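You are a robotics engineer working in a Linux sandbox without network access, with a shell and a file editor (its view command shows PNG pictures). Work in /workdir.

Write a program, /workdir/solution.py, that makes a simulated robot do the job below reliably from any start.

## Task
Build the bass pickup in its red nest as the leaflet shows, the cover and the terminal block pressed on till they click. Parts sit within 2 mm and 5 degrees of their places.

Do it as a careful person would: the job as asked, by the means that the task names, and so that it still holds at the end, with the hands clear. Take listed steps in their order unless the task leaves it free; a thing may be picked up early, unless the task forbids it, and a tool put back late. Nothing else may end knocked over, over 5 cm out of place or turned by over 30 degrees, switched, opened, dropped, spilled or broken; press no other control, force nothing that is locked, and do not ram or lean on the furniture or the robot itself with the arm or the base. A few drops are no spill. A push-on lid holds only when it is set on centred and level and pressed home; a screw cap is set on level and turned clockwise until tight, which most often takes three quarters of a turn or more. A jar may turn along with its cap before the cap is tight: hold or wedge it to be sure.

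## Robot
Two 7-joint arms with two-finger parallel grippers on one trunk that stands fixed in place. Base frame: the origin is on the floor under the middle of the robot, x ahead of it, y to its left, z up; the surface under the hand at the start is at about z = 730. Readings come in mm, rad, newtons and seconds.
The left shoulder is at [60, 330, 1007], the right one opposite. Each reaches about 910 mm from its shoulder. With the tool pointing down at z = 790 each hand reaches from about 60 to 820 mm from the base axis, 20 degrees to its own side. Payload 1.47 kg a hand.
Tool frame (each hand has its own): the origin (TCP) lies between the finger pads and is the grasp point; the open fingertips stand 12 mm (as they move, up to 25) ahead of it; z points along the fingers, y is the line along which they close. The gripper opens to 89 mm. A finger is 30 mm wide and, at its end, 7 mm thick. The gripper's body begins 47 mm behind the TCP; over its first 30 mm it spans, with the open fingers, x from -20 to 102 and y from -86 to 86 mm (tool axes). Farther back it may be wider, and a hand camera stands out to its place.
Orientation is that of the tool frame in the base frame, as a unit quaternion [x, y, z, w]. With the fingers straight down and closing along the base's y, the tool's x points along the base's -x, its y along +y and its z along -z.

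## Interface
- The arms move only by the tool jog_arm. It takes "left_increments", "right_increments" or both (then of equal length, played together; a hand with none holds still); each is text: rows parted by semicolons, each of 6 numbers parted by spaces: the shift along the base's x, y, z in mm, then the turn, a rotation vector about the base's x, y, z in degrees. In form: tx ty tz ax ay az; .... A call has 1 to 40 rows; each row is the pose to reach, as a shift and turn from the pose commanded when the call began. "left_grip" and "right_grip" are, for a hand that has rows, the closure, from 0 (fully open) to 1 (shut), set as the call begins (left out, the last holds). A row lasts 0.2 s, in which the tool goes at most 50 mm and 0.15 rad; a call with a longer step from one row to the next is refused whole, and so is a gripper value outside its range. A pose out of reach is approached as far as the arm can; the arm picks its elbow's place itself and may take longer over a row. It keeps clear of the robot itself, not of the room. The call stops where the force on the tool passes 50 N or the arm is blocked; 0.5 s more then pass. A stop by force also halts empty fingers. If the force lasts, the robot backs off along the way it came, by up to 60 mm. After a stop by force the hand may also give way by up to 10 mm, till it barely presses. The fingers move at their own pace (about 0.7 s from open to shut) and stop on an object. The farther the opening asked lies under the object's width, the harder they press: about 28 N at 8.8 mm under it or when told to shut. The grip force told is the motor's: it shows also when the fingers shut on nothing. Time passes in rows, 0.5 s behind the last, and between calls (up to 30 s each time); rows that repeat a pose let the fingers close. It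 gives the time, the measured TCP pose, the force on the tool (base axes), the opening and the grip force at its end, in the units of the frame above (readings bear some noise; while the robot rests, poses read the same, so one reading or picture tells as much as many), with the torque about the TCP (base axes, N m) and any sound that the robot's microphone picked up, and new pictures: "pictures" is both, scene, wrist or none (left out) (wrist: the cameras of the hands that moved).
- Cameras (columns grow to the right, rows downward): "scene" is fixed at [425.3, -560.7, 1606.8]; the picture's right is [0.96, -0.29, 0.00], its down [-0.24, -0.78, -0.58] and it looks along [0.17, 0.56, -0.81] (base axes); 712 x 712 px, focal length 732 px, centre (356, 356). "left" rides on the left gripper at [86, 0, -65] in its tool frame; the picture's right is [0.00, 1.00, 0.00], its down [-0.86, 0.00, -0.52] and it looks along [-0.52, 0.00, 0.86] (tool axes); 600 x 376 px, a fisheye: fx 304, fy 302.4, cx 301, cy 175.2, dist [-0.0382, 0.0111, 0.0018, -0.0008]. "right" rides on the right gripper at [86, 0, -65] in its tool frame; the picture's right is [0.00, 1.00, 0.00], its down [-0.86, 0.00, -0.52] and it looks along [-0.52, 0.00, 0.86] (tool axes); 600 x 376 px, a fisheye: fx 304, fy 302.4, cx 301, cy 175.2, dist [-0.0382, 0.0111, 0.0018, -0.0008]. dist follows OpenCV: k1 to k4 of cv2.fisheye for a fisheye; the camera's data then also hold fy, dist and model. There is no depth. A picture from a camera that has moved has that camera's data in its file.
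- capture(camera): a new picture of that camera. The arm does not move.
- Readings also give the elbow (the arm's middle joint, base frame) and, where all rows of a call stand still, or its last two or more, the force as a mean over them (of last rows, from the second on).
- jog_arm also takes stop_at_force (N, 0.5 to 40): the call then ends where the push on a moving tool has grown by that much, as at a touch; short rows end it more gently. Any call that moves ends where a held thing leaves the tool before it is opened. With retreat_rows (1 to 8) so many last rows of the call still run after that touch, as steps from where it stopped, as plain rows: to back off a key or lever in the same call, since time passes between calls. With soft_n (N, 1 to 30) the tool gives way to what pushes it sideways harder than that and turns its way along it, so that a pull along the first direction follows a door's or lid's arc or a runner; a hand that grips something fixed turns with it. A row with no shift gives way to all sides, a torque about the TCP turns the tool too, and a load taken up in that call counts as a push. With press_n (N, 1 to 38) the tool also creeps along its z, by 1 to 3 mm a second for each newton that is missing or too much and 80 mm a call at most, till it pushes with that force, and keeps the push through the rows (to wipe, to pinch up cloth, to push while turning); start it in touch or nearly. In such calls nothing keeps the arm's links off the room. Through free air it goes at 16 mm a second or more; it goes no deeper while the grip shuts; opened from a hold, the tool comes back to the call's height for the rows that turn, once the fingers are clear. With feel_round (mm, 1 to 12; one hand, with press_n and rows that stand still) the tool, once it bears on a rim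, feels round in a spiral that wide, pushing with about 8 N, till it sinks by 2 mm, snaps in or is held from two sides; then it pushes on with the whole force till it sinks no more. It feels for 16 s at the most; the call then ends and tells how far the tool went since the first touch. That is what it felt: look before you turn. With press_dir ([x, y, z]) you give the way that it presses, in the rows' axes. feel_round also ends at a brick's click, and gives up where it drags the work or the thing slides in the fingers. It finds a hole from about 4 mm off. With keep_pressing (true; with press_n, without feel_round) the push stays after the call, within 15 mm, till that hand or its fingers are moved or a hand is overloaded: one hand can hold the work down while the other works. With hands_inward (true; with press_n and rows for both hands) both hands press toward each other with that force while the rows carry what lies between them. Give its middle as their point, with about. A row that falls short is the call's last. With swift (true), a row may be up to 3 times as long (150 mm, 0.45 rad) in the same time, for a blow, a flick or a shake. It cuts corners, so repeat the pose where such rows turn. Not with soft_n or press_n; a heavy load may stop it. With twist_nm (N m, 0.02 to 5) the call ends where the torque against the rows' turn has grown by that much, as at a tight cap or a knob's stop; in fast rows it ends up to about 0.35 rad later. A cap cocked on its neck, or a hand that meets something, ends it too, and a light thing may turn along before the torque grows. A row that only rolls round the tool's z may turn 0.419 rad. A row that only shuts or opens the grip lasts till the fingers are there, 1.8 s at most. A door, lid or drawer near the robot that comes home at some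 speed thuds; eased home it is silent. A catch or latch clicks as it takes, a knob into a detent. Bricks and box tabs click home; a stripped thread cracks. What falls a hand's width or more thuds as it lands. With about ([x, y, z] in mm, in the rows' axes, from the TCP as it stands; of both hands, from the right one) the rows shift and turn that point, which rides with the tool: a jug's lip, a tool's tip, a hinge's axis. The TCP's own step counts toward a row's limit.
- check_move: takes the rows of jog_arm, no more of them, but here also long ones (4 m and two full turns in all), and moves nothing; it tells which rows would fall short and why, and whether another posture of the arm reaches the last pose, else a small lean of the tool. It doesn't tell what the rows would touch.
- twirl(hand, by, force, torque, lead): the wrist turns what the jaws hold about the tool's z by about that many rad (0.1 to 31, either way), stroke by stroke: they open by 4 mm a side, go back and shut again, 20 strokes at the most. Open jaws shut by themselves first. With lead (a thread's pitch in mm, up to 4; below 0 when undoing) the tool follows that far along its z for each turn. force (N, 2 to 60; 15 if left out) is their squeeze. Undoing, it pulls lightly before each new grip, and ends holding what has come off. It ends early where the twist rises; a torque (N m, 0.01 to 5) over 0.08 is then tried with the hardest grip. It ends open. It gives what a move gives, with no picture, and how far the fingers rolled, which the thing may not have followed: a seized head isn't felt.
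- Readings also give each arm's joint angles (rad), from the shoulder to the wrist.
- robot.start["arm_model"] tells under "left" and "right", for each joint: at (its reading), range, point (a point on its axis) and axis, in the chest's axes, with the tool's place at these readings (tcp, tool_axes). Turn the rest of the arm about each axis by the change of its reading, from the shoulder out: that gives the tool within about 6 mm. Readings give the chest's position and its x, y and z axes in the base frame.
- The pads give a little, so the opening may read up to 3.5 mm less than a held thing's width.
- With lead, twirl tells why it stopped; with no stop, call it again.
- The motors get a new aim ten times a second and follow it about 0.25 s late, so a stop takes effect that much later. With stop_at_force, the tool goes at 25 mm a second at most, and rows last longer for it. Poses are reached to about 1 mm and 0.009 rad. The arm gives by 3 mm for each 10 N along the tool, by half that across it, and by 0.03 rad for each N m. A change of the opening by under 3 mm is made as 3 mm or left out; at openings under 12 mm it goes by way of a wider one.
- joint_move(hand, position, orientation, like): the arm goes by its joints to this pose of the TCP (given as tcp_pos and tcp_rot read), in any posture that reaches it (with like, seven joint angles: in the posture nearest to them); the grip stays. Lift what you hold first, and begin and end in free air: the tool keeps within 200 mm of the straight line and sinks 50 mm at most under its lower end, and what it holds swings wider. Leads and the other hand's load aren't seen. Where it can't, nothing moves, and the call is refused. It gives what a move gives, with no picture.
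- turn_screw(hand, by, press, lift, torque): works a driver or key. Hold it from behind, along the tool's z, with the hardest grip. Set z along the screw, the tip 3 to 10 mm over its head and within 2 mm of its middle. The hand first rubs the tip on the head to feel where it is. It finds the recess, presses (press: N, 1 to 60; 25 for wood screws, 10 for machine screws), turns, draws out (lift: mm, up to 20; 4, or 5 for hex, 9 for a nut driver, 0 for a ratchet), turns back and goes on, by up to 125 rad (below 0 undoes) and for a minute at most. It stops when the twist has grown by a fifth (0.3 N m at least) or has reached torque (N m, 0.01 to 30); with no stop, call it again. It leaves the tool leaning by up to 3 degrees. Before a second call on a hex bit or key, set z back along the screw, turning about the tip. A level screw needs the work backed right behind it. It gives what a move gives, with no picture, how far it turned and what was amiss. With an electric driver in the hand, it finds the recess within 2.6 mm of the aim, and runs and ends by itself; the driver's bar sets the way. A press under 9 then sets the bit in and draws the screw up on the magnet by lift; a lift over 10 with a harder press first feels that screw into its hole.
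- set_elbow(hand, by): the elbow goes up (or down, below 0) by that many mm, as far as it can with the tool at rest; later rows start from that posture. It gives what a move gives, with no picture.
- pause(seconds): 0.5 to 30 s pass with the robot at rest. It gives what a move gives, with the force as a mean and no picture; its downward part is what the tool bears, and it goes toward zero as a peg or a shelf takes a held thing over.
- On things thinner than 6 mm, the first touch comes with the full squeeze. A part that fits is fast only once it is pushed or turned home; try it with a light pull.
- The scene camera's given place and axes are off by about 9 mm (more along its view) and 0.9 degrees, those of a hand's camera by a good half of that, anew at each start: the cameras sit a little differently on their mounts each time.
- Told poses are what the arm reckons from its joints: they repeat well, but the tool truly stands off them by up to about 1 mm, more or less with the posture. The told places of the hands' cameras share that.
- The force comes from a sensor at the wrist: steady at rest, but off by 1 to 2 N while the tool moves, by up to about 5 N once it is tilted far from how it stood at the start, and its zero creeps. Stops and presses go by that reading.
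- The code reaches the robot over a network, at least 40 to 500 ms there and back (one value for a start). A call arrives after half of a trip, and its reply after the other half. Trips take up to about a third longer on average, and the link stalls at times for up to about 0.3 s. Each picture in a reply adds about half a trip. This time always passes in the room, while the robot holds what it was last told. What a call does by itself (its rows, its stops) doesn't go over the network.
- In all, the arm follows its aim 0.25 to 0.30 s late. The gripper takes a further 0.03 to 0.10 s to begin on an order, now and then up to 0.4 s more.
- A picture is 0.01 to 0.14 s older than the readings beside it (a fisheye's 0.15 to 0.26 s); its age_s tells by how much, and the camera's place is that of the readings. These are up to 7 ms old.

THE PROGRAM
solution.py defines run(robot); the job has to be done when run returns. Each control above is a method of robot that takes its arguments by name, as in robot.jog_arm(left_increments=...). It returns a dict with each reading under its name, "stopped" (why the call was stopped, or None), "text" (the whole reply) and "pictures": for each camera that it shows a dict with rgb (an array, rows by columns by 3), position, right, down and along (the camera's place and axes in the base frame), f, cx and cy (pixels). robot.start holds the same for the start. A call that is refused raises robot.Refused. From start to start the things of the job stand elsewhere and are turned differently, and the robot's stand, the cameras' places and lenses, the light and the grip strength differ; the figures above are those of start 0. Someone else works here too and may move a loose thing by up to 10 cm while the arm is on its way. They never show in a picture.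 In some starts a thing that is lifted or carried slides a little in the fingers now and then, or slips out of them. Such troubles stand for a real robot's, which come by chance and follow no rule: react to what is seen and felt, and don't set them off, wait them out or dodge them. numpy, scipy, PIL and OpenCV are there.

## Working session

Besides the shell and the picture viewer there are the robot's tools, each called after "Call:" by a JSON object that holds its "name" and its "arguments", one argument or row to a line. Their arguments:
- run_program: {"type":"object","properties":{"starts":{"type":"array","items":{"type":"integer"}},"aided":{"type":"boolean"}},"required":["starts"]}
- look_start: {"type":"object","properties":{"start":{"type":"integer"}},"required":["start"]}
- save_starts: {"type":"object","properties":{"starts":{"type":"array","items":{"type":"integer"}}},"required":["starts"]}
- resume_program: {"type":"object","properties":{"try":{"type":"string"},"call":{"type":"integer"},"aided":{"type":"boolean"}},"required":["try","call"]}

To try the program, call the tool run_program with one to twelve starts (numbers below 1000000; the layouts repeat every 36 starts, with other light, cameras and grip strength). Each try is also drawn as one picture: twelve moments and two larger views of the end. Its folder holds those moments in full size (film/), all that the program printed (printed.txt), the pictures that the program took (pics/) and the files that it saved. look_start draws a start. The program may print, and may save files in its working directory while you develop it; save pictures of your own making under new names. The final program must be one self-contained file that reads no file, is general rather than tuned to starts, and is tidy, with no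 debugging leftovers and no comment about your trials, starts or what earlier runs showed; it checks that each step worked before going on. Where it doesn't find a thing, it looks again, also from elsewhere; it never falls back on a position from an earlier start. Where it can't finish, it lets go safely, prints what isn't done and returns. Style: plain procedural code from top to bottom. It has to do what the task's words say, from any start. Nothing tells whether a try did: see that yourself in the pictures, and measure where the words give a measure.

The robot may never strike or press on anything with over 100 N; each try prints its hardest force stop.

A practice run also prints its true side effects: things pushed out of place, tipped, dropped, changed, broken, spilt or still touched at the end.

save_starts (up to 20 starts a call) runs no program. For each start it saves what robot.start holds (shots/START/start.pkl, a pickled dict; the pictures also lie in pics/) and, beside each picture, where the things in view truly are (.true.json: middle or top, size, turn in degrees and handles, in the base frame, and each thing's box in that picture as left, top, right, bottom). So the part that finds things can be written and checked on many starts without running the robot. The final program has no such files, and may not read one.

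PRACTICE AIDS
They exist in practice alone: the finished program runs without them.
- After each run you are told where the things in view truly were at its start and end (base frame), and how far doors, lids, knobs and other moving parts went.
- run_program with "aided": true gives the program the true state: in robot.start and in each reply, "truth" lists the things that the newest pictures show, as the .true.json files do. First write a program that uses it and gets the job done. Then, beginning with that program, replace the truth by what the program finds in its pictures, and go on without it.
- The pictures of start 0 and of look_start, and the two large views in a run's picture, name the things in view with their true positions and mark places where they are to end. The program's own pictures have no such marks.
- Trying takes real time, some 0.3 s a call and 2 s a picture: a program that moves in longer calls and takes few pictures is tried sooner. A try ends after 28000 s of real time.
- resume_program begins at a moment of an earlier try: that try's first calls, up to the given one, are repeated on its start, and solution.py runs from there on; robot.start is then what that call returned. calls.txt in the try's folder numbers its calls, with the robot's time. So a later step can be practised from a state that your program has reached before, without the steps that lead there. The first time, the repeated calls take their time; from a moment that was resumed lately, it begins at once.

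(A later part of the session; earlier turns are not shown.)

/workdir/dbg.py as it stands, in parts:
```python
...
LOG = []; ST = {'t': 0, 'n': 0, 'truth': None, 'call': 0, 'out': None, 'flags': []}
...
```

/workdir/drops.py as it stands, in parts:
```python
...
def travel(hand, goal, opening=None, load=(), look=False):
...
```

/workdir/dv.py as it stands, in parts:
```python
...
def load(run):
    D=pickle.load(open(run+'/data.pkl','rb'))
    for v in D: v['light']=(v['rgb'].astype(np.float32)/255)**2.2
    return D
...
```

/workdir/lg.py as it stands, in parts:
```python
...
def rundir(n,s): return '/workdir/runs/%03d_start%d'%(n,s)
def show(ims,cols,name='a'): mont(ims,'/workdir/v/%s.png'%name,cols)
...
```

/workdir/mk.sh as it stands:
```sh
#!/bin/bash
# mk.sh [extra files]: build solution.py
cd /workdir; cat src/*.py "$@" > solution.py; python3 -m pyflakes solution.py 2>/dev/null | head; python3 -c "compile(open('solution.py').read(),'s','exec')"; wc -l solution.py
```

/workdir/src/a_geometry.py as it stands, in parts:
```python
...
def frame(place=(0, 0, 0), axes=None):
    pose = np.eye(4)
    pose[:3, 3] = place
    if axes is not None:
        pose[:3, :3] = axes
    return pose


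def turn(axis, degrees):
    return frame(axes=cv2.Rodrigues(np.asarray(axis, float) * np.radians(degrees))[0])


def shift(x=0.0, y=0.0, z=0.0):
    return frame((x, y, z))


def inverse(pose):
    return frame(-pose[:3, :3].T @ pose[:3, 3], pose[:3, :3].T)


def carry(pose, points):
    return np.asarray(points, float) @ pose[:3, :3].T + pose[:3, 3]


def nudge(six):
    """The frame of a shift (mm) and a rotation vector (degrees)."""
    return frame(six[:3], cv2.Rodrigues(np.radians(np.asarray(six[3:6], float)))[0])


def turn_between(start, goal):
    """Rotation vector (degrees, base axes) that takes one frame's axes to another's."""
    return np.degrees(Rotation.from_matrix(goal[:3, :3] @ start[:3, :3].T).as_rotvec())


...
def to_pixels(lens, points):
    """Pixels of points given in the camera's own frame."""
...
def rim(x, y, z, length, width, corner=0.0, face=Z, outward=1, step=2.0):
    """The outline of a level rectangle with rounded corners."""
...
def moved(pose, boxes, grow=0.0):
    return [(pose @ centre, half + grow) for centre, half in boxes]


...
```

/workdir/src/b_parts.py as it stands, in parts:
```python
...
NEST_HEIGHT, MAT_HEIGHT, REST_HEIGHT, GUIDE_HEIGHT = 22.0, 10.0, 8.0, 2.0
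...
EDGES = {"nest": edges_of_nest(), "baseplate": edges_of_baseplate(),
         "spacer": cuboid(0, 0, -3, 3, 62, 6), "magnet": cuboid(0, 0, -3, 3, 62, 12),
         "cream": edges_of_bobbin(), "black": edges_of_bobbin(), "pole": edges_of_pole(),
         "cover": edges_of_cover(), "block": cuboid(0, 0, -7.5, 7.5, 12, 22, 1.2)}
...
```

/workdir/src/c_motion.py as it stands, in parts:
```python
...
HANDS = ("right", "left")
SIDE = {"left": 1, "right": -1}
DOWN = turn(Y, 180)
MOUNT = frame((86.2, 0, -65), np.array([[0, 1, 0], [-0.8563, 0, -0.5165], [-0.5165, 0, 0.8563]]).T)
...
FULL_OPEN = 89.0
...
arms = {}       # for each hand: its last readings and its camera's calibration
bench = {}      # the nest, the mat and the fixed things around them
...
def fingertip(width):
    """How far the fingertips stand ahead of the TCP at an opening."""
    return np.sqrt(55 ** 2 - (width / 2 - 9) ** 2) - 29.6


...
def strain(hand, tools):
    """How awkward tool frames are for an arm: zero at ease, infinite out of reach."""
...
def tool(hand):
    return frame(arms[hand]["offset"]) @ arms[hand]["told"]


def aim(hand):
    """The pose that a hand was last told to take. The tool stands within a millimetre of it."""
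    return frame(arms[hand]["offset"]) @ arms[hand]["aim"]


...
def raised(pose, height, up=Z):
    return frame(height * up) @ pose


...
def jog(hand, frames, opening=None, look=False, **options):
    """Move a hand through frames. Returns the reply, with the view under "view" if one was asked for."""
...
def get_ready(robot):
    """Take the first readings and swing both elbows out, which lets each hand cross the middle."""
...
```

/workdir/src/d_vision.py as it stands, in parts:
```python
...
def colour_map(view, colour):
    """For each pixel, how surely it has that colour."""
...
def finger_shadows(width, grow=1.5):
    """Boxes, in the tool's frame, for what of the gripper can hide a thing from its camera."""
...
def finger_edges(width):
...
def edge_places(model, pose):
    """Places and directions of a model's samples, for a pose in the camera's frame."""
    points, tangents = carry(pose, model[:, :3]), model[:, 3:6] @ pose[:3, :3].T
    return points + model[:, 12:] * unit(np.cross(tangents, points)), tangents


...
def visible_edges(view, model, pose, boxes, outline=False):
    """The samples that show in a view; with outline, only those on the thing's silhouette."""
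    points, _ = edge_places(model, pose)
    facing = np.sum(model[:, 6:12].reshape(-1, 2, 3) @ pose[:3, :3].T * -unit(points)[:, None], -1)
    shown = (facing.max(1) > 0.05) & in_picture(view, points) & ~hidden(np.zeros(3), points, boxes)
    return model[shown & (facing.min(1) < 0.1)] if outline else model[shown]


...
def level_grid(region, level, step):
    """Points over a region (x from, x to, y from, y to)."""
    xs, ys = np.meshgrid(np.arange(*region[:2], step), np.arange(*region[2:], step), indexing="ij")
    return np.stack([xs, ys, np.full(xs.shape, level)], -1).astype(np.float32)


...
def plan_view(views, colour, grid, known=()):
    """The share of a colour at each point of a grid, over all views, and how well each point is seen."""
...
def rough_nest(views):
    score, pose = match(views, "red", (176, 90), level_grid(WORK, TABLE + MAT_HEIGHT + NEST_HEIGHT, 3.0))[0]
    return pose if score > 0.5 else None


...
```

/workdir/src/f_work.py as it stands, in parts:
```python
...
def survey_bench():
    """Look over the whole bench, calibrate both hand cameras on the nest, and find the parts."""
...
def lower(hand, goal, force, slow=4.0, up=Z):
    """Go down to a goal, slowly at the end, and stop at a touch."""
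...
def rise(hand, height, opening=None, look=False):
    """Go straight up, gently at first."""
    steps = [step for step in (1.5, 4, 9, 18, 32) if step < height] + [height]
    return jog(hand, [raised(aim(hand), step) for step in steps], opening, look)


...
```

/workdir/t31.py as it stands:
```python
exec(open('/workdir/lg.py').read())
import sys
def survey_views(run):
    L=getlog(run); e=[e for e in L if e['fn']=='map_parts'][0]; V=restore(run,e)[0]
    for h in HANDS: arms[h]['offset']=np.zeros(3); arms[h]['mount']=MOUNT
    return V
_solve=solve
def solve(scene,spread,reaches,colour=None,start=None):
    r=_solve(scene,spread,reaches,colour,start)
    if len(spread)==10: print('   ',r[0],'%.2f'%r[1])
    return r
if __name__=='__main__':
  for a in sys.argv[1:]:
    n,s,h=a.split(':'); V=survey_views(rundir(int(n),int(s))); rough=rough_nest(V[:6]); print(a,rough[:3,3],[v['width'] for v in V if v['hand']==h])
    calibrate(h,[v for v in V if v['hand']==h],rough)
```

```bash
cd /workdir && python3 - <<'EOF'
import json,glob
for d in sorted(glob.glob('runs/01[5-8]*'))[::3]:
    o=[]
    for h in ('right','left','scene'):
        f=[x for x in sorted(glob.glob(d+'/pics/*%s*.json'%h)) if 'true' not in x]
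        if f:
            j=json.load(open(f[0])); o.append({k:j[k] for k in j if k in('f','fy','cx','cy','dist')})
    print(d[5:],[list(x.values()) for x in o])
EOF
ls runs/018_start220 runs/018_start220/pics | head -30; cat runs/018_start220/pics/$(ls runs/018_start220/pics | grep json | grep -v true | head -1)
```

```text
015_start152 [[304.0, 301.0, 175.2, 302.4, [-0.0382, 0.0111, 0.0018, -0.0008]], [304.0, 301.0, 175.2, 302.4, [-0.0382, 0.0111, 0.0018, -0.0008]], [773.4, 356.0, 356.0]]
015_start155 [[304.0, 301.0, 175.2, 302.4, [-0.0382, 0.0111, 0.0018, -0.0008]], [304.0, 301.0, 175.2, 302.4, [-0.0382, 0.0111, 0.0018, -0.0008]], [953.2, 356.0, 356.0]]
015_start158 [[304.0, 301.0, 175.2, 302.4, [-0.0382, 0.0111, 0.0018, -0.0008]], [304.0, 301.0, 175.2, 302.4, [-0.0382, 0.0111, 0.0018, -0.0008]], [978.1, 356.0, 356.0]]
015_start161 [[304.0, 301.0, 175.2, 302.4, [-0.0382, 0.0111, 0.0018, -0.0008]], [304.0, 301.0, 175.2, 302.4, [-0.0382, 0.0111, 0.0018, -0.0008]], [904.8, 356.0, 356.0]]
016_start152 [[304.0, 301.0, 175.2, 302.4, [-0.0382, 0.0111, 0.0018, -0.0008]], [304.0, 301.0, 175.2, 302.4, [-0.0382, 0.0111, 0.0018, -0.0008]], [773.4, 356.0, 356.0]]
016_start155 [[304.0, 301.0, 175.2, 302.4, [-0.0382, 0.0111, 0.0018, -0.0008]], [304.0, 301.0, 175.2, 302.4, [-0.0382, 0.0111, 0.0018, -0.0008]], [953.2, 356.0, 356.0]]
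016_start159 [[304.0, 301.0, 175.2, 302.4, [-0.0382, 0.0111, 0.0018, -0.0008]], [304.0, 301.0, 175.2, 302.4, [-0.0382, 0.0111, 0.0018, -0.0008]], [978.1, 356.0, 356.0]]
016_start162 [[304.0, 301.0, 175.2, 302.4, [-0.0382, 0.0111, 0.0018, -0.0008]], [304.0, 301.0, 175.2, 302.4, [-0.0382, 0.0111, 0.0018, -0.0008]], [716.5, 356.0, 356.0]]
017_start201 [[304.0, 301.0, 175.2, 302.4, [-0.0382, 0.0111, 0.0018, -0.0008]], [304.0, 301.0, 175.2, 302.4, [-0.0382, 0.0111, 0.0018, -0.0008]], [771.6, 356.0, 356.0]]
018_start216 [[304.0, 301.0, 175.2, 302.4, [-0.0382, 0.0111, 0.0018, -0.0008]], [304.0, 301.0, 175.2, 302.4, [-0.0382, 0.0111, 0.0018, -0.0008]], [867.5, 356.0, 356.0]]
018_start220 [[304.0, 301.0, 175.2, 302.4, [-0.0382, 0.0111, 0.0018, -0.0008]], [304.0, 301.0, 175.2, 302.4, [-0.0382, 0.0111, 0.0018, -0.0008]], [978.1, 356.0, 356.0]]
runs/018_start220:
calls.txt
film
film.png
log.pkl
log.txt
pics
printed.txt
solution.py

runs/018_start220/pics:
000_left.json
000_left.png
000_right.json
000_right.png
000_scene.json
000_scene.png
004_left.json
004_left.png
006_left.json
006_left.png
007_left.json
007_left.png
010_right.json
010_right.png
011_right.json
011_right.png
013_right.json
013_right.png
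014_right.json
{"position": [302.0, 44.1, 1129.0], "right": [-0.0036, 1.0, -0.0022], "down": [0.8556, 0.0042, 0.5176], "along": [0.5176, -0.0, -0.8556], "f": 304.0, "cx": 301.0, "cy": 175.2, "fy": 302.4, "dist": [-0.0382, 0.0111, 0.0018, -0.0008], "model": "fisheye", "age_s": 0.227}
```

```bash
cd /workdir && cat > t34.py <<'EOF'
exec(open('/workdir/t31.py').read().split("_solve=solve")[0])
def fing(views):
    def scene(n):
        back=inverse(MOUNT@nudge(n)); return [(v, finger_edges(v["width"]), back, []) for v in views]
    R=[solve(scene,[6,6,12,0.3,0.3,0.3],(6,4,3,2,1.5),start=np.array([x,y,z,0,0,0.])) for x in(-6,-2,2,6) for y in (-6,-2,2,6) for z in (-18,-9,0,9,18)]
    R.sort(key=lambda r:-r[1]); return R
if __name__=='__main__':
  for a in sys.argv[1:]:
    n,s,h=a.split(':'); V=survey_views(rundir(int(n),int(s))); V=[v for v in V if v['hand']==h]
    R=fing(V[-2:]); print(a,R[0][0],'%.2f'%R[0][1], ['%.2f'%r[1] for r in R[1:12]])
EOF
python3 t34.py 18:220:right 18:222:right 18:220:left 16:154:right 15:163:left 17:182:right
```

```text
18:220:right [-0.68 -1.96  7.02 -0.04  0.15  0.19] 0.78 ['0.78', '0.78', '0.48', '0.38', '0.38', '0.38', '0.37', '0.37', '0.36', '0.36', '0.36']
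18:222:right [ -5.51  -3.97 -12.47  -0.03  -0.07  -0.15] 0.87 ['0.87', '0.87', '0.87', '0.42', '0.38', '0.37', '0.35', '0.35', '0.32', '0.32', '0.32']
18:220:left [ 0.42 -1.18  4.63 -0.05  0.06 -0.03] 0.77 ['0.77', '0.77', '0.77', '0.48', '0.47', '0.46', '0.39', '0.39', '0.38', '0.36', '0.34']
16:154:right [ 2.81 -0.81 -2.35 -0.03  0.16  0.4 ] 0.69 ['0.69', '0.69', '0.69', '0.41', '0.40', '0.38', '0.37', '0.37', '0.37', '0.35', '0.33']
15:163:left [ 7.46  3.24 13.8  -0.02  0.05 -0.13] 0.77 ['0.77', '0.50', '0.44', '0.35', '0.34', '0.33', '0.33', '0.30', '0.30', '0.30', '0.30']
17:182:right [  0.36  -7.9  -12.38  -0.01  -0.06  -0.14] 0.85 ['0.85', '0.85', '0.85', '0.85', '0.48', '0.43', '0.43', '0.39', '0.37', '0.32', '0.32']
```

```bash
cd /workdir && cat > t35.py <<'EOF'
exec(open('/workdir/t34.py').read().split("if __name__")[0])
def cal(hand, views, nest, six, fs, zs, cs=0):
    def unpack(n): return MOUNT @ nudge(n[:6]), nest @ nudge(np.r_[n[6:9], 0, 0, n[9]])
    for v in views: colour_map(v,'red')
    def scene(n, model, fingers=False):
        mount, pose = unpack(n); back = inverse(mount)
        W=[{**v,'fx':v['fx']*(1+n[10]/100),'fy':v['fy']*(1+n[10]/100),'cx':v['cx']+n[11],'cy':v['cy']+n[12]} for v in views]
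        items = [(v, model, back @ inverse(v["told"]) @ pose, moved(back, finger_shadows(v["width"], 4))) for v in W]
        return items + [(v, finger_edges(v["width"]), back, []) for v in W if fingers]
    body = np.vstack([rim(0, 0, -1.9, 176, 90, 6, step=4), rim(0, 0, -NEST_HEIGHT, 176, 90, 6, face=-Z, step=4)])
    n=np.r_[six,np.zeros(7)]
    n, s = solve(lambda t: scene(t, body), [0,0,0,0,0,0,9,9,5,4,0,0,0], (16, 12, 8, 5, 3), "red",start=n)
    arms[hand]["mount"], nest = unpack(n)
    label = level_grid((66, 84, -43, -36), 0, 1.0)
    nest = min([nest, nest @ turn(Z, 180)], key=lambda pose: plan_view(views[-2:], "red", carry(pose, label))[0].mean())
    nest, n[6:10] = nest @ shift(2), 0
    n[8]=nest[2,3]-762; nest[2,3]=762
    n, s = solve(lambda t: scene(t, EDGES["nest"], True), [4, 4, 7, 0.6, 0.6, 0.6, 9, 9, zs, 4, fs,cs,cs], (5,4, 3, 3,2, 1.5,1.5), start=n)
    per=[solve(lambda t:[scene(n,EDGES['nest'])[k]],[1e-4],(1.5,))[1] for k in range(len(views))]
    return n,s,np.array(per)
if __name__=='__main__':
  for a in sys.argv[1:]:
    n,s,h=a.split(':'); V=survey_views(rundir(int(n),int(s))); rough=rough_nest(V[:6]); V=[v for v in V if v['hand']==h]
    six=fing(V[-2:])[0][0]; print(a)
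    for fs,zs,cs in((0,5,0),(4,5,0),(4,5,5)):
        n,s,per=cal(h,V,rough,six,fs,zs,cs); print('   ',n[[0,1,2,3,4,5,8,10,11,12]],'%.3f'%s,per)
EOF
python3 t35.py 18:220:right 18:222:right 18:220:left 16:154:right 15:163:left 17:182:right
```

```text
18:220:right
    [-1.71 -2.94  7.06 -0.48  0.64  0.23  0.57  0.    0.    0.  ] 0.681 [0.22 0.6  0.73 0.59 0.79]
    [-1.62 -2.6   8.72 -0.45  0.6   0.13  1.24 -1.19  0.    0.  ] 0.727 [0.1  0.51 0.84 0.66 0.82]
    [-1.79 -3.01  8.13  0.34  0.13  0.13  1.22 -0.76 -2.71 -4.59] 0.738 [0.2  0.63 0.79 0.63 0.82]
18:222:right
    [ -5.14  -3.86 -12.6    0.02  -0.22  -0.11  -4.82   0.     0.     0.  ] 0.548 [0.   0.5  0.53 0.27 0.49]
    [-5.14 -4.32 -6.15 -0.18 -0.28 -0.14 -1.69 -4.52  0.    0.  ] 0.653 [0.   0.44 0.66 0.42 0.7 ]
    [-5.16 -4.62 -6.6   0.54 -0.25 -0.16 -1.63 -4.26  0.1  -4.05] 0.657 [0.   0.42 0.71 0.41 0.68]
18:220:left
    [-0.5  -0.94  4.44  0.1   0.37 -0.33 -0.57  0.    0.    0.  ] 0.728 [0.   0.   0.54 0.63 0.81]
    [-0.52 -1.5   6.72 -0.22  0.39 -0.3   0.61 -1.56  0.    0.  ] 0.752 [0.   0.   0.57 0.64 0.82]
    [-0.49 -1.89  7.06  0.41  0.01 -0.24  0.93 -1.85 -1.87 -3.97] 0.763 [0.   0.   0.63 0.64 0.82]
16:154:right
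    [ 2.38 -0.99 -2.33 -0.07  0.45  0.61  1.76  0.    0.    0.  ] 0.678 [0.   0.54 0.55 0.61 0.8 ]
    [ 2.55 -1.11 -1.32 -0.15  0.39  0.64  2.25 -0.67  0.    0.  ] 0.680 [0.   0.52 0.55 0.61 0.8 ]
    [ 2.5  -1.22 -1.43  0.15  0.28  0.64  2.27 -0.63 -0.65 -1.69] 0.683 [0.   0.55 0.54 0.61 0.8 ]
15:163:left
    [ 6.35  3.32 13.55  0.17  0.5  -0.42 -1.5   0.    0.    0.  ] 0.668 [0.   0.35 0.68 0.66 0.73]
    [ 6.48  3.24 14.98  0.06  0.48 -0.36 -0.58 -1.13  0.    0.  ] 0.703 [0.   0.37 0.76 0.69 0.74]
    [ 6.46  3.26 15.    0.    0.46 -0.36 -0.59 -1.14 -0.14  0.31] 0.703 [0.   0.36 0.76 0.69 0.74]
17:182:right
    [ -0.23  -8.03 -12.39  -0.07   0.16  -0.21  -0.21   0.     0.     0.  ] 0.685 [0.   0.29 0.57 0.59 0.78]
    [-0.04 -8.84 -8.5  -0.49  0.09 -0.22  1.84 -2.48  0.    0.  ] 0.720 [0.   0.25 0.68 0.62 0.78]
    [ 0.02 -9.16 -8.31  0.25  0.24 -0.23  2.06 -2.68  0.88 -4.23] 0.726 [0.   0.23 0.7  0.63 0.78]
```

```bash
cd /workdir && cat > t36.py <<'EOF'
import cv2,glob,numpy as np
np.set_printoptions(precision=1,suppress=True,linewidth=200)
for d in ['018_start220','018_start222','016_start154','015_start163','017_start182','017_start201','016_start152']:
  for h in ('right','left'):
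    F=sorted(glob.glob('runs/%s/pics/*_%s.png'%(d,h)))[:12]
    im=np.mean([cv2.imread(f).astype(float).mean(2) for f in F],0)
    out=[]
    for y in (2,30,345,373):
        row=im[y]; 
        l=np.diff(cv2.GaussianBlur(row[None,:90],(0,0),1)[0]); r=-np.diff(cv2.GaussianBlur(row[None,-90:],(0,0),1)[0])
        out+=[l.argmax()+0.5,510+r.argmax()+0.5]
    print(d,h,np.array(out))
EOF
python3 t36.py
```

```text
018_start220 right [ 19.5 582.5   3.5 597.5  17.5 584.5  36.5 565.5]
018_start220 left [ 19.5 582.5   4.5 597.5  17.5 584.5  36.5 565.5]
018_start222 right [ 19.5 582.5   4.5 597.5  17.5 584.5  36.5 565.5]
018_start222 left [ 19.5 582.5   3.5 597.5  17.5 584.5  36.5 565.5]
016_start154 right [ 19.5 582.5   4.5 597.5  17.5 584.5  36.5 565.5]
016_start154 left [ 19.5 582.5   4.5 597.5  17.5 584.5  76.5 565.5]
015_start163 right [ 32.5 582.5  29.5 597.5  17.5 584.5  36.5 565.5]
015_start163 left [ 19.5 574.5   3.5 577.5  17.5 584.5  36.5 565.5]
017_start182 right [ 35.5 582.5  33.5 597.5  17.5 584.5  36.5 565.5]
017_start182 left [ 19.5 582.5   3.5 597.5  17.5 584.5  36.5 565.5]
017_start201 right [ 19.5 582.5   3.5 597.5  17.5 584.5  36.5 565.5]
017_start201 left [ 19.5 582.5   4.5 597.5  17.5 584.5  36.5 565.5]
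016_start152 right [ 19.5 582.5   4.5 597.5  17.5 584.5  36.5 537.5]
016_start152 left [ 18.5 583.5   3.5 597.5  16.5 585.5  36.5 565.5]
```

```bash
cd /workdir && cat > t37.py <<'EOF'
exec(open('/workdir/t34.py').read().split("if __name__")[0])
def lensed(v,n): return {**v,'fx':v['fx']*(1+n[10]/100),'fy':v['fy']*(1+(n[10]+n[14])/100),'cx':v['cx']+n[11],'cy':v['cy']+n[12],'dist':[v['dist'][0]+n[13]/100]+v['dist'][1:]}
def cal(hand, views, nest, six, extra, zs=5):
    def unpack(n): return MOUNT @ nudge(n[:6]), nest @ nudge(np.r_[n[6:9], 0, 0, n[9]])
    for v in views: colour_map(v,'red')
    def scene(n, model, fingers=False):
        mount, pose = unpack(n); back = inverse(mount)
        W=[lensed(v,n) for v in views]
        items = [(v, model, back @ inverse(v["told"]) @ pose, moved(back, finger_shadows(v["width"], 4))) for v in W]
        return items + [(v, finger_edges(v["width"]), back, []) for v in W if fingers]
    body = np.vstack([rim(0, 0, -1.9, 176, 90, 6, step=4), rim(0, 0, -NEST_HEIGHT, 176, 90, 6, face=-Z, step=4)])
    n=np.r_[six,np.zeros(9)]
    n, s = solve(lambda t: scene(t, body), [0,0,0,0,0,0,9,9,5,4,0,0,0,0,0], (16, 12, 8, 5, 3), "red",start=n)
    arms[hand]["mount"], nest = unpack(n)
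    label = level_grid((66, 84, -43, -36), 0, 1.0)
    nest = min([nest, nest @ turn(Z, 180)], key=lambda pose: plan_view(views[-2:], "red", carry(pose, label))[0].mean())
    nest, n[6:10] = nest @ shift(2), 0
    n[8]=nest[2,3]-762; nest[2,3]=762
    out=[]
    for ex in extra:
        n, s = solve(lambda t: scene(t, EDGES["nest"], True), [4, 4, 7, 0.6, 0.6, 0.6, 9, 9, zs, 4, *ex], (5,4, 3, 3,2, 1.5,1.5), start=n)
        out.append((n.copy(),s,scene(n,EDGES['nest'],True)))
    return out
if __name__=='__main__':
  import glob
  for d in sorted(glob.glob('runs/01[3678]_*'))+['runs/015_start158','runs/015_start163']:
    for h in HANDS:
        try: V=survey_views(d)
        except Exception as e: print(d,'skip'); break
        rough=rough_nest(V[:6]); V=[v for v in V if v['hand']==h]
        six=fing(V[-1:])[0][0]
        o=cal(h,V,rough,six,[(0,0,0,0,0),(4,0,0,0,0),(4,5,5,3,0)])
        print(d[-3:],h[0],'z%5.1f %.2f | mz%5.1f z%5.1f f%5.1f %.2f |'%(o[0][0][8],o[0][1],o[1][0][2],o[1][0][8],o[1][0][10],o[1][1]),o[2][0][[8,10,11,12,13]].round(1),'%.2f'%o[2][1],flush=True)
EOF
timeout 570 python3 t37.py
```

```text
144 r z  0.7 0.69 | mz  6.6 z  1.7 f -1.7 0.74 | [ 1.8 -1.6 -0.7 -0.6  0.1] 0.74
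144 l z -0.6 0.70 | mz -7.2 z  0.0 f -0.6 0.71 | [ 0.3 -1.  -1.6 -1.5  0.7] 0.71
145 r z -0.2 0.71 | mz  6.8 z  1.6 f -2.3 0.76 | [ 1.9 -2.5 -0.2 -3.6  1. ] 0.76
145 l z -0.8 0.65 | mz  1.0 z  0.2 f -1.2 0.68 | [ 0.3 -1.2 -2.5 -3.2 -0.1] 0.68
146 r z  0.4 0.67 | mz  2.0 z  2.8 f -3.3 0.72 | [ 3.3 -3.6 -1.3 -4.4  3.4] 0.77
146 l z  0.4 0.66 | mz  5.0 z  1.8 f -1.8 0.70 | [ 1.8 -2.  -1.2 -3.   2. ] 0.72
147 r z  0.0 0.67 | mz -1.1 z  1.3 f -1.9 0.72 | [ 1.3 -1.9  0.9 -1.3 -0.1] 0.72
147 l z -0.6 0.68 | mz  4.6 z  1.6 f -2.4 0.71 | [ 2.4 -3.4 -2.1 -6.   1.8] 0.74
148 r z  0.4 0.67 | mz -6.8 z  0.9 f -1.2 0.69 | [ 1.2 -1.2 -3.5 -2.8  1.9] 0.71
148 l z -0.7 0.80 | mz  5.6 z  0.3 f -1.5 0.82 | [ 0.4 -1.6 -1.8 -3.7 -1.1] 0.84
149 r z  0.6 0.72 | mz  7.7 z  2.1 f -1.8 0.77 | [ 2.4 -2.2  1.1 -4.1  0.8] 0.79
149 l z -1.2 0.70 | mz -2.1 z -1.0 f -0.3 0.70 | [-0.7 -0.6 -3.9 -0.8  0.7] 0.71
150 r z -1.5 0.66 | mz  4.3 z  1.3 f -3.2 0.73 | [ 1.5 -3.4 -2.6 -6.6  1.1] 0.75
150 l z -0.2 0.68 | mz  4.9 z  1.8 f -2.5 0.71 | [ 2.1 -2.7 -0.8 -4.1  0.9] 0.73
151 r z -1.4 0.71 | mz -9.3 z -2.4 f  1.4 0.71 | [-2.5  1.9 -1.1 -2.9 -2.7] 0.72
151 l z -1.2 0.68 | mz  3.4 z -0.1 f -1.6 0.74 | [-0.1 -1.6 -0.6 -1.   0.3] 0.74
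152 r z  0.3 0.71 | mz  2.3 z  2.5 f -2.8 0.77 | [ 2.9 -3.   0.5 -5.5 -0.8] 0.78
152 l z -1.6 0.75 | mz 11.4 z -1.5 f -0.1 0.75 | [-1.4 -0.1 -0.3 -2.2 -1. ] 0.75
153 r z  0.1 0.68 | mz  0.3 z  1.1 f -1.3 0.71 | [ 1.1 -1.3  2.5 -1.5 -0.5] 0.72
153 l z -1.2 0.71 | mz  2.1 z -0.4 f -0.9 0.72 | [-0.3 -1.  -1.7 -1.8 -0.5] 0.72
154 r z  1.8 0.68 | mz -1.3 z  2.2 f -0.7 0.68 | [ 2.3 -0.6 -0.6 -1.5  0.5] 0.68
154 l z -1.4 0.66 | mz -4.0 z  0.1 f -1.6 0.68 | [ 0.7 -2.5 -3.  -2.2  1.6] 0.69
155 r z  0.4 0.70 | mz -0.7 z  1.1 f -0.9 0.70 | [ 1.1 -0.9  1.6 -0.6  0. ] 0.70
155 l z -0.6 0.69 | mz  8.4 z  1.1 f -2.4 0.73 | [ 1.6 -2.8 -0.7 -4.1  1.7] 0.74
156 r z -0.2 0.71 | mz -1.4 z  0.5 f -0.9 0.72 | [ 0.5 -1.   1.1  2.5  0.2] 0.72
156 l z -0.3 0.66 | mz 15.8 z  1.2 f -1.9 0.69 | [ 1.7 -2.4 -2.7 -3.5  1.3] 0.71
157 r z  0.3 0.70 | mz -6.0 z  0.9 f -0.8 0.72 | [ 1.  -1.1 -1.7 -1.   1.3] 0.73
157 l z -1.4 0.68 | mz 10.6 z -0.4 f -1.2 0.70 | [ 0.4 -2.2 -0.6 -2.9  1.9] 0.73
159 r z  0.3 0.78 | mz -3.9 z  0.8 f -0.6 0.78 | [ 1.  -0.9  0.9  0.3  0.5] 0.79
159 l z -0.8 0.72 | mz  0.4 z  0.2 f -1.2 0.75 | [ 0.2 -1.2 -1.7  0.7 -0.2] 0.75
160 r z  0.1 0.68 | mz  2.0 z  0.3 f -0.4 0.69 | [ 0.4 -0.6 -2.6 -0.   1.4] 0.69
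160 l z -0.9 0.65 | mz  2.0 z -0.5 f -0.4 0.65 | [ 0.5 -2.   1.3 -1.9  3.7] 0.69
161 r z  0.0 0.72 | mz  8.4 z  1.0 f -1.1 0.74 | [ 1.6 -1.9  3.2 -3.7  1. ] 0.76
161 l z -1.1 0.66 | mz -4.5 z -0.6 f -0.6 0.66 | [-0.7 -0.7 -1.6 -1.2  1. ] 0.67
162 r z  0.4 0.72 | mz-10.9 z  0.7 f -0.4 0.72 | [ 0.9 -0.7  1.8  1.3  0.3] 0.73
162 l z -0.6 0.70 | mz  0.2 z  0.0 f -0.8 0.71 | [ 0.1 -0.9 -2.2 -0.1 -0.2] 0.71
182 r z -0.2 0.68 | mz -8.5 z  1.8 f -2.5 0.72 | [ 2.1 -2.8  0.8 -3.7  0.6] 0.73
182 l z -0.8 0.65 | mz  6.0 z  0.5 f -1.8 0.69 | [ 0.5 -1.8 -0.4 -3.2  0.6] 0.70
187 r z  0.5 0.72 | mz  8.5 z  2.0 f -2.2 0.76 | [ 2.1 -2.3  0.4 -1.9 -0.4] 0.77
187 l z -0.9 0.69 | mz  6.7 z  0.1 f -1.5 0.74 | [ 0.1 -1.5 -0.1 -0.2  0.8] 0.74
201 r z  0.8 0.68 | mz  9.0 z  2.3 f -2.1 0.74 | [ 2.5 -2.2  0.1 -4.7  1.8] 0.76
201 l z -0.7 0.69 | mz  4.9 z  1.7 f -3.1 0.73 | [ 2.1 -3.6 -0.7 -1.9  2. ] 0.75
208 r z  0.2 0.67 | mz -1.5 z  1.8 f -2.2 0.73 | [ 1.9 -2.2  1.1 -2.6 -0.3] 0.73
208 l z -0.6 0.68 | mz 11.1 z  2.4 f -3.5 0.74 | [ 2.9 -4.  -1.  -6.8  0.8] 0.76
212 r z  0.7 0.74 | mz  7.4 z  1.9 f -1.6 0.76 | [ 2.1 -1.8  2.7 -1.9  0.1] 0.77
212 l z -0.8 0.69 | mz  0.7 z -0.1 f -1.0 0.71 | [-0.1 -1.1  0.   0.4  0.3] 0.71
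216 r z  0.6 0.66 | mz  9.3 z  2.0 f -1.9 0.73 | [ 2.1 -1.9  0.6 -2.6  0.2] 0.73
216 l z -1.5 0.72 | mz  0.5 z  0.3 f -2.2 0.76 | [ 0.5 -2.1 -0.5 -4.7 -0.2] 0.78
217 r z  0.4 0.71 | mz  3.6 z  2.0 f -2.2 0.75 | [ 2.2 -2.4  3.7 -3.3 -0.6] 0.76
217 l z -1.0 0.67 | mz  4.2 z -0.4 f -0.9 0.68 | [-0.4 -1.  -1.9  1.2  1. ] 0.68
219 r z  0.4 0.71 | mz  2.3 z  1.3 f -1.3 0.73 | [ 1.4 -1.3  0.8 -2.4  1.7] 0.74
219 l z -0.7 0.64 | mz  5.2 z  1.6 f -3.4 0.70 | [ 2.2 -3.5  0.5 -4.9  3.3] 0.72
220 r z  0.6 0.68 | mz  8.7 z  1.2 f -1.2 0.73 | [ 1.3 -1.2 -3.7 -3.1  1.4] 0.75
220 l z -0.6 0.73 | mz  6.7 z  0.6 f -1.6 0.75 | [ 1.  -2.  -1.6 -3.7  0.6] 0.76
222 r z -4.6 0.54 | mz -6.1 z -1.7 f -4.5 0.65 | [-0.8 -5.1  1.3 -4.1  3.1] 0.67
222 l z -1.0 0.69 | mz  8.3 z  0.6 f -1.8 0.71 | [ 1.  -2.4 -1.3 -1.5  2. ] 0.72
158 r z  0.7 0.70 | mz -1.1 z  2.9 f -2.9 0.76 | [ 3.  -2.9 -0.2 -3.  -0.3] 0.77
158 l z -0.5 0.68 | mz  4.1 z  0.3 f -1.2 0.71 | [ 0.4 -1.2 -1.8 -1.9  0. ] 0.71
163 r z  0.1 0.73 | mz  0.2 z  1.5 f -1.8 0.76 | [ 1.7 -2.1  2.4 -1.7  0.4] 0.76
163 l z -1.5 0.67 | mz 15.0 z -0.6 f -1.1 0.70 | [-0.6 -1.1 -0.1  0.2  0.3] 0.70
```

```bash
cd /workdir && cat > t38.py <<'EOF'
exec(open('/workdir/t37.py').read().split("if __name__=='__main__':\n  import glob")[0])
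import sys
d=sys.argv[1]; h=sys.argv[2]
V=survey_views(d); rough=rough_nest(V[:6]); V=[v for v in V if v['hand']==h]
six=fing(V[-1:])[0][0]
o=cal(h,V,rough,six,[(0,0,0,0,0),(4,0,0,0,0)])
ims=[]
for n,s,items in o:
  print(n,s)
  for v,model,P,b in items[1:5]:
    m=visible_edges(v,model,P,b); uv=to_pixels(v,edge_places(m,P)[0]); lo=uv.min(0)-10; hi=uv.max(0)+10; sc=480/(hi-lo).max()
    M=np.array([[1/sc,0,lo[0]],[0,1/sc,lo[1]]])
    im=cv2.warpAffine(v['rgb'],M,(480,330),flags=cv2.INTER_CUBIC|cv2.WARP_INVERSE_MAP); im=((im/255)**0.7*255).astype(np.uint8)[...,::-1].copy()
    for q in (uv-lo)*sc: cv2.circle(im,(int(q[0]*8),int(q[1]*8)),6,(0,255,255),-1,cv2.LINE_AA,3)
    ims.append(im)
show(ims,4)
for v in V: print(v['id'],(v['told']@MOUNT)[:3,3],turn_between(DOWN,v['told']))
EOF
python3 t38.py runs/018_start222 right; head -20 runs/018_start222/calls.txt | cut -c1-200
```

```text
[ -5.3   -3.79 -12.62   0.06  -0.16  -0.12   0.04   0.06  -4.64   0.03   0.     0.     0.     0.     0.  ] 0.5430944479310156
[-5.14 -4.32 -6.15 -0.18 -0.28 -0.14  0.21 -0.44 -1.69  0.26 -4.52  0.    0.    0.    0.  ] 0.6528384538692461
7 [ 616.1 -291.2 1044.4] [ 12.01  11.75 -89.33]
8 [ 620.5 -140.  1044.9] [ 11.6   11.88 -89.41]
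9 [ 620.6   10.2 1045. ] [ 11.58  11.87 -89.47]
10 [739.7  -3.8 941. ] [   0.22   -0.03 -165.09]
11 [570.5 -26.8 939.8] [-0.1  -0.01 -0.14]
1 4.0 s joint_move
2 7.5 s joint_move
3 11.5 s jog_arm
4 13.4 s jog_arm
5 15.3 s jog_arm
6 17.7 s jog_arm
7 21.7 s jog_arm
8 23.6 s jog_arm
9 25.5 s jog_arm
10 29.4 s jog_arm
11 35.0 s jog_arm
12 39.8 s jog_arm
13 42.8 s jog_arm
14 48.5 s jog_arm
15 62.9 s jog_arm
16 64.5 s jog_arm
17 65.3 s jog_arm
18 67.8 s jog_arm
19 69.3 s jog_arm
20 70.7 s jog_arm
```

View /workdir/v/a.png

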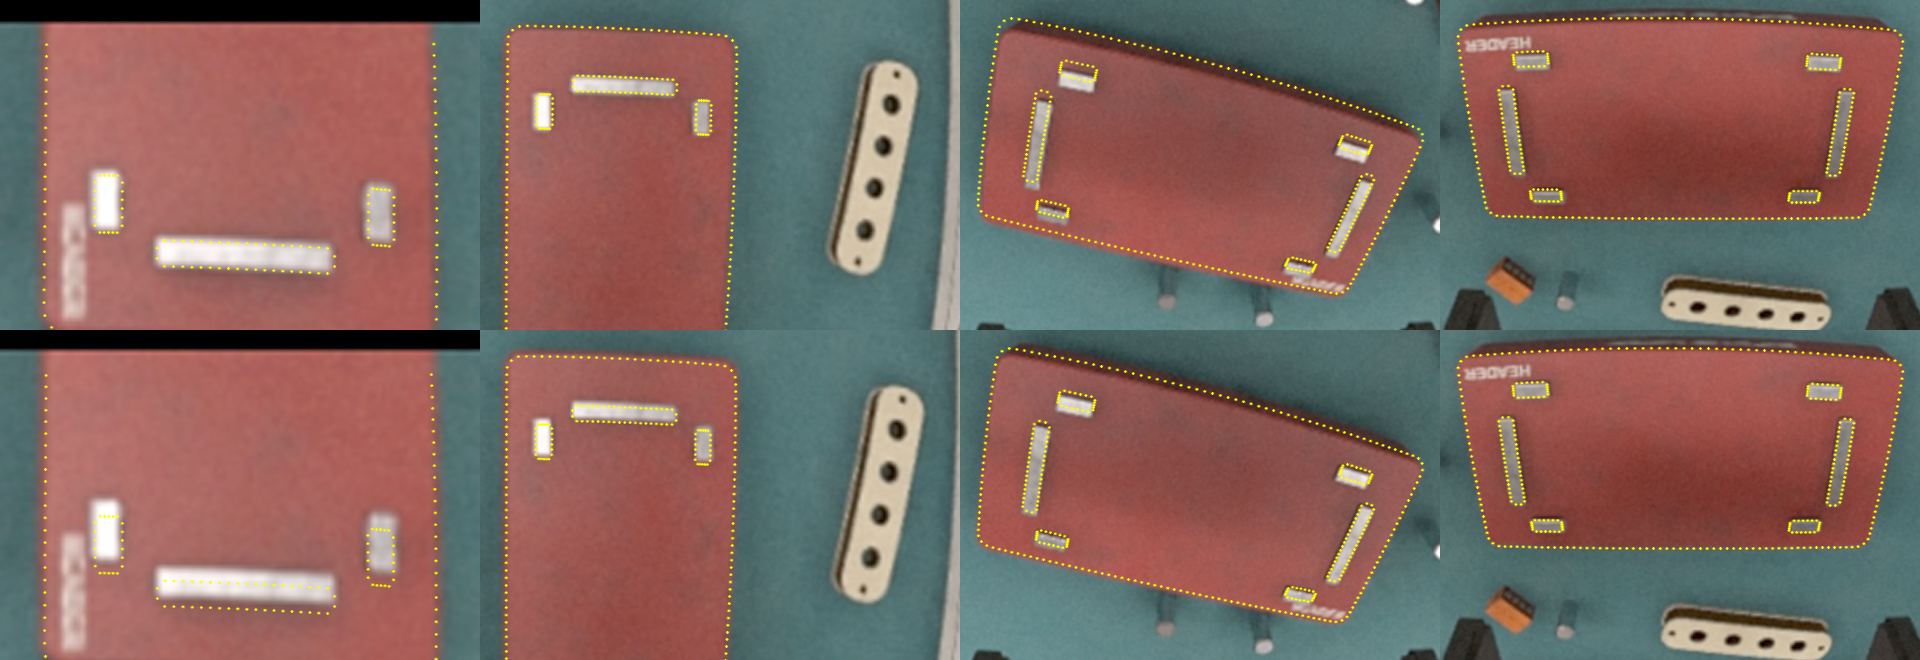

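```bash
cd /workdir && sed -n 1,40p runs/018_start222/log.txt | cut -c1-190 | sed -e 's/  */ /g'
```

```text
 35.0 c11 calibrate right [652.47 -27.49 759.99 -0. -0. -90.39] 0.58 [ -0.75 -6.62 -17.97 -0.54 -1.25 -0.02]
 48.5 c14 calibrate left [652.63 -26.46 760.98 0. 0. -89.88] 0.69 [ 2.47 2.98 5.78 0.31 -0.08 0. ]
 48.5 c14 map_parts baseplate:[592 354 741] block:[ 751 -116 744]L cream:[767 14 745] cover:[455 -55 744] magnet:[629 165 749] spacer:[618 264 749],[658 264 749] black:[548 178 745] pole:
 62.9 c15 examine baseplate #15 [592.15 355.06 740.99] d[-0.28 0.57 0. ] lean 0
 67.8 c18 lower free left [ 0.25 -0.37 0.13] F [0.2 0. 0.2]
 70.7 c20 take baseplate left tilt -0 cost 0.3 drop 0.0 open 64 seat True w 54.0 
 75.8 c22 DROP at [643.61 32.19 799.19]
 79.0 c24 insert baseplate lost
 90.6 c27 judge baseplate [635.01 87.27 761.88 -5.84 -2.36 -55.83] 1.06
 90.6 c27 judge baseplate [635.01 87.26 761.88 -5.84 -2.36 -55.83] 1.06
 90.6 c27 search_near baseplate True [635.01 87.26 761.88 -5.84 -2.36 -55.83]
 94.1 c28 examine baseplate #28 [635.31 87.31 762.32] d[0.3 0.05 0.44] lean 6
 98.9 c31 lower free left [0.04 0.28 0.79] F [0. 0. 0.5]
 102.1 c33 take baseplate left tilt 5 cost 0.3 drop 0.0 open 64 seat True w 53.7 
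 104.5 c34 sight_held baseplate #34 [-0.41 0.08 -0.13 0.44 0.05 0.25] 0.47
 104.5 c34 sight_seat d[-0.83 -0.07 0.67 -0.09 0.05 -0.03] err [ 0.65 0.71 11.84 0.75 0.03 0.55]
 106.0 c35 sight_held baseplate #35 [-0.39 0.06 -0.18 0.45 -0.02 0.28] 0.47
 106.0 c35 sight_seat d[-0.53 -0.1 0.47 0.05 0.23 0.01] err [ 0.12 -0.19 5.34 0.18 -0.07 0.06]
 108.9 c37 lower free left [0.33 0.49 1.56] F [-0.2 0.8 2. ]
 125.7 c38 ! {'l went since the first touch': [-0.4, -1.2, 0.6]} F [ 0.7 -2.6 3.8] w 54.0
 125.7 c38 feel_in baseplate True [-0.17 -0.81 0.56] drop 0.0
 130.6 c41 sight_seat d[-0.78 0.06 -0.1 -0.04 0.18 0.04]
 130.6 c41 sight_fitted baseplate #41 [ 0.2 -0.09 0.23 0.24 -0.71 -0.38] 0.52
 130.6 c41 install baseplate True ==========
 133.5 c42 examine spacer #42 [617.82 265.52 749.49] d[0.08 1.18 0. ] lean 0
 138.1 c45 lower free left [-0.3 -0.22 0.24] F [0.1 0.1 0.3]
 141.0 c47 ! the held thing left the tool F [0.1 0.1 0. ] w 0.0
 141.0 c47 take spacer left tilt -0 cost 1.0 drop 0.0 open 16 seat True w 0.0 
 145.1 c49 DROP at [659.92 54.3 822.2 ]
 148.1 c51 insert spacer 1 lost
 160.0 c54 judge spacer [490.42 188.81 754.53 0.73 -0.73 88.8 ] 0.99
 160.0 c54 judge spacer [489.93 6.19 753.64 2.07 -2.37 87.51] 0.69
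 160.0 c54 judge spacer [490.25 73.56 754.43 -1.6 1.4 92.63] 0.69
 160.0 c54 search_near spacer True [490.42 188.81 754.53 0.73 -0.73 88.8 ]
 162.9 c55 examine spacer #55 [624.96 261.57 741.49] d[134.55 72.76 -13.04] lean 0
 174.2 c57 judge spacer [616.79 265.03 749.49 0. 0. 90.26] 0.82
 174.2 c57 judge spacer [525.54 224.78 741.49 0. 0. 0.32] 0.73
 174.2 c57 judge spacer [ 537.08 154.15 741.49 -0. -0. -179.25] 0.90
 174.2 c57 search_near spacer True [ 537.08 154.15 741.49 -0. -0. -179.25]
 174.2 c57 plan spacer 1 NONE at [ 537.08 154.15 741.49 -0. -0. -179.25]
```

```bash
cd /workdir && cat > x1.py <<'EOF'

def run(robot):
    get_ready(robot)
    survey_bench()
    nest = bench["nest"]; out = []
    for hand in HANDS:
        arms[hand]["offset"] = np.zeros(3)
        base = frame(nest[:3, 3]) @ DOWN
        for z in (40, 90, 160, 240):
            for yaw in (0, 150 * SIDE[hand]):
                pose = raised(base, z) ; pose = frame(pose[:3, 3], (turn(Z, yaw) @ pose)[:3, :3]) @ shift(-20 + z * 0.3)
                if strain(hand, pose) < np.inf:
                    v = travel(hand, pose, FULL_OPEN, look=True)["view"]; out.append({k: v[k] for k in v if k not in ("light", "colours")})
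        travel(hand, raised(base, 45), 0)
        lower(hand, raised(base, 10), 2, 25)
        r = jog(hand, [aim(hand)] * 4)
        print(hand, "touch z %.2f" % (tool(hand)[2, 3] - fingertip(0)), r[hand + "_force"])
        rise(hand, 32)
    pickle.dump(out, open("views.pkl", "wb"))
    pickle.dump(LOG, open('log.pkl', 'wb'))
EOF
./mk.sh dbg.py x1.py
```

```text
1826 solution.py
```

Call:
{"name": "run_program", "arguments": {
  "starts": [222,151,146]
}}

```text
start 222: the program ran to its end; ended at 145 s after 37 calls; force stops 0; side effects: none; picture: runs/019_start222/film.png
truly, at the start (base frame, mm): pickup baseplate middle [593.0, 355.0, 750.0], turned 11.0 degrees; bar magnet middle [627.0, 165.0, 751.0], turned -90.0 degrees; maple spacer middle [617.0, 265.0, 751.0], turned -90.0 degrees; maple spacer middle [657.0, 265.0, 751.0], turned -90.0 degrees; black coil bobbin middle [547.0, 178.0, 746.0], turned 148.0 degrees; cream coil bobbin middle [767.0, 15.0, 746.0], turned 80.0 degrees; pole piece middle [661.0, -142.0, 751.0], turned -124.0 degrees; pole piece middle [586.0, -79.0, 751.0], turned -122.0 degrees; pole piece middle [495.0, -155.0, 751.0], turned 146.0 degrees; pole piece middle [606.0, -217.0, 751.0], turned 75.0 degrees; pole piece middle [623.0, -343.0, 751.0], turned 86.0 degrees; pole piece middle [752.0, -83.0, 751.0], turned 9.0 degrees; pole piece middle [585.0, -30.0, 751.0], turned -165.0 degrees; pole piece middle [670.0, -234.0, 751.0], turned -179.0 degrees; pickup cover middle [455.0, -54.0, 747.0], turned -54.0 degrees; terminal block middle [751.0, -115.0, 746.0], turned -48.0 degrees
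truly, at the end (base frame, mm): pickup baseplate middle [593.0, 355.0, 750.0], turned 11.0 degrees; bar magnet middle [627.0, 165.0, 751.0], turned -90.0 degrees; maple spacer middle [617.0, 265.0, 751.0], turned -90.0 degrees; maple spacer middle [657.0, 265.0, 751.0], turned -90.0 degrees; black coil bobbin middle [547.0, 178.0, 746.0], turned 148.0 degrees; cream coil bobbin middle [767.0, 15.0, 746.0], turned 80.0 degrees; pole piece middle [661.0, -142.0, 751.0], turned -124.0 degrees; pole piece middle [586.0, -79.0, 751.0], turned -122.0 degrees; pole piece middle [495.0, -155.0, 751.0], turned 146.0 degrees; pole piece middle [606.0, -217.0, 751.0], turned 75.0 degrees; pole piece middle [623.0, -343.0, 751.0], turned 86.0 degrees; pole piece middle [752.0, -83.0, 751.0], turned 9.0 degrees; pole piece middle [585.0, -30.0, 751.0], turned -165.0 degrees; pole piece middle [670.0, -234.0, 751.0], turned -179.0 degrees; pickup cover middle [455.0, -54.0, 747.0], turned -54.0 degrees; terminal block middle [751.0, -115.0, 746.0], turned -48.0 degrees
right touch z 756.13 [0.1, 0.4, 0.2]
left touch z 760.75 [-0.1, 0.3, 0.3]

start 151: the program ran to its end; ended at 129 s after 33 calls; force stops 0; side effects: none; picture: runs/019_start151/film.png
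truly, at the start (base frame, mm): pickup baseplate middle [439.0, 167.0, 746.0], turned 6.0 degrees; bar magnet middle [628.0, 265.0, 751.0], turned -90.0 degrees; maple spacer middle [618.0, 365.0, 751.0], turned -90.0 degrees; maple spacer middle [658.0, 365.0, 751.0], turned -90.0 degrees; black coil bobbin middle [714.0, 253.0, 746.0], turned 98.0 degrees; cream coil bobbin middle [767.0, 18.0, 746.0], turned 106.0 degrees; pole piece middle [741.0, -141.0, 751.0], turned -138.0 degrees; pole piece middle [491.0, -69.0, 751.0], turned 105.0 degrees; pole piece middle [715.0, -186.0, 751.0], turned -70.0 degrees; pole piece middle [568.0, 3.0, 751.0], turned 131.0 degrees; pole piece middle [461.0, -97.0, 735.0], turned 90.0 degrees; pole piece middle [593.0, -179.0, 751.0], turned -171.0 degrees; pole piece middle [527.0, -33.0, 751.0], turned -145.0 degrees; pole piece middle [546.0, -216.0, 751.0], turned -142.0 degrees; pickup cover middle [560.0, -109.0, 750.0], turned -93.0 degrees; terminal block middle [436.0, -16.0, 736.0], turned 65.0 degrees
truly, at the end (base frame, mm): pickup baseplate middle [439.0, 167.0, 746.0], turned 6.0 degrees; bar magnet middle [628.0, 265.0, 751.0], turned -90.0 degrees; maple spacer middle [618.0, 365.0, 751.0], turned -90.0 degrees; maple spacer middle [658.0, 365.0, 751.0], turned -90.0 degrees; black coil bobbin middle [714.0, 253.0, 746.0], turned 98.0 degrees; cream coil bobbin middle [767.0, 18.0, 746.0], turned 106.0 degrees; pole piece middle [741.0, -141.0, 751.0], turned -138.0 degrees; pole piece middle [491.0, -69.0, 751.0], turned 105.0 degrees; pole piece middle [715.0, -186.0, 751.0], turned -70.0 degrees; pole piece middle [568.0, 3.0, 751.0], turned 131.0 degrees; pole piece middle [461.0, -97.0, 735.0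], turned 90.0 degrees; pole piece middle [593.0, -179.0, 751.0], turned -171.0 degrees; pole piece middle [527.0, -33.0, 751.0], turned -145.0 degrees; pole piece middle [546.0, -216.0, 751.0], turned -142.0 degrees; pickup cover middle [560.0, -109.0, 750.0], turned -93.0 degrees; terminal block middle [436.0, -16.0, 736.0], turned 65.0 degrees
right touch z 760.80 [0.0, 0.1, 0.1]
left touch z 759.90 [-0.1, 0.2, 0.1]

start 146: the program ran to its end; ended at 152 s after 37 calls; force stops 0; side effects: none; picture: runs/019_start146/film.png
truly, at the start (base frame, mm): pickup baseplate middle [459.0, -40.0, 747.0], turned 85.0 degrees; bar magnet middle [627.0, 215.0, 751.0], turned -90.0 degrees; maple spacer middle [617.0, 315.0, 751.0], turned -90.0 degrees; maple spacer middle [657.0, 315.0, 751.0], turned -90.0 degrees; black coil bobbin middle [506.0, 213.0, 746.0], turned -71.0 degrees; cream coil bobbin middle [782.0, 344.0, 746.0], turned -176.0 degrees; pole piece middle [741.0, -128.0, 751.0], turned -11.0 degrees; pole piece middle [553.0, -5.0, 751.0], turned -26.0 degrees; pole piece middle [669.0, -112.0, 751.0], turned -110.0 degrees; pole piece middle [749.0, -7.0, 751.0], turned -173.0 degrees; pole piece middle [466.0, 123.0, 735.0], turned 84.0 degrees; pole piece middle [717.0, -145.0, 751.0], turned -43.0 degrees; pole piece middle [706.0, -361.0, 751.0], turned -171.0 degrees; pole piece middle [754.0, -284.0, 751.0], turned 41.0 degrees; pickup cover middle [469.0, -202.0, 748.0], turned -115.0 degrees; terminal block middle [529.0, 68.0, 746.0], turned -112.0 degrees
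truly, at the end (base frame, mm): pickup baseplate middle [459.0, -40.0, 747.0], turned 85.0 degrees; bar magnet middle [627.0, 215.0, 751.0], turned -90.0 degrees; maple spacer middle [617.0, 315.0, 751.0], turned -90.0 degrees; maple spacer middle [657.0, 315.0, 751.0], turned -90.0 degrees; black coil bobbin middle [506.0, 213.0, 746.0], turned -71.0 degrees; cream coil bobbin middle [782.0, 344.0, 746.0], turned -176.0 degrees; pole piece middle [741.0, -128.0, 751.0], turned -11.0 degrees; pole piece middle [553.0, -5.0, 751.0], turned -26.0 degrees; pole piece middle [669.0, -112.0, 751.0], turned -110.0 degrees; pole piece middle [749.0, -7.0, 751.0], turned -173.0 degrees; pole piece middle [466.0, 123.0, 735.0], turned 84.0 degrees; pole piece middle [717.0, -145.0, 751.0], turned -43.0 degrees; pole piece middle [706.0, -361.0, 751.0], turned -171.0 degrees; pole piece middle [754.0, -284.0, 751.0], turned 41.0 degrees; pickup cover middle [469.0, -202.0, 748.0], turned -115.0 degrees; terminal block middle [529.0, 68.0, 746.0], turned -112.0 degrees
right touch z 761.90 [-0.3, 0.1, 0.5]
left touch z 761.85 [0.4, 0.4, -0.2]
```

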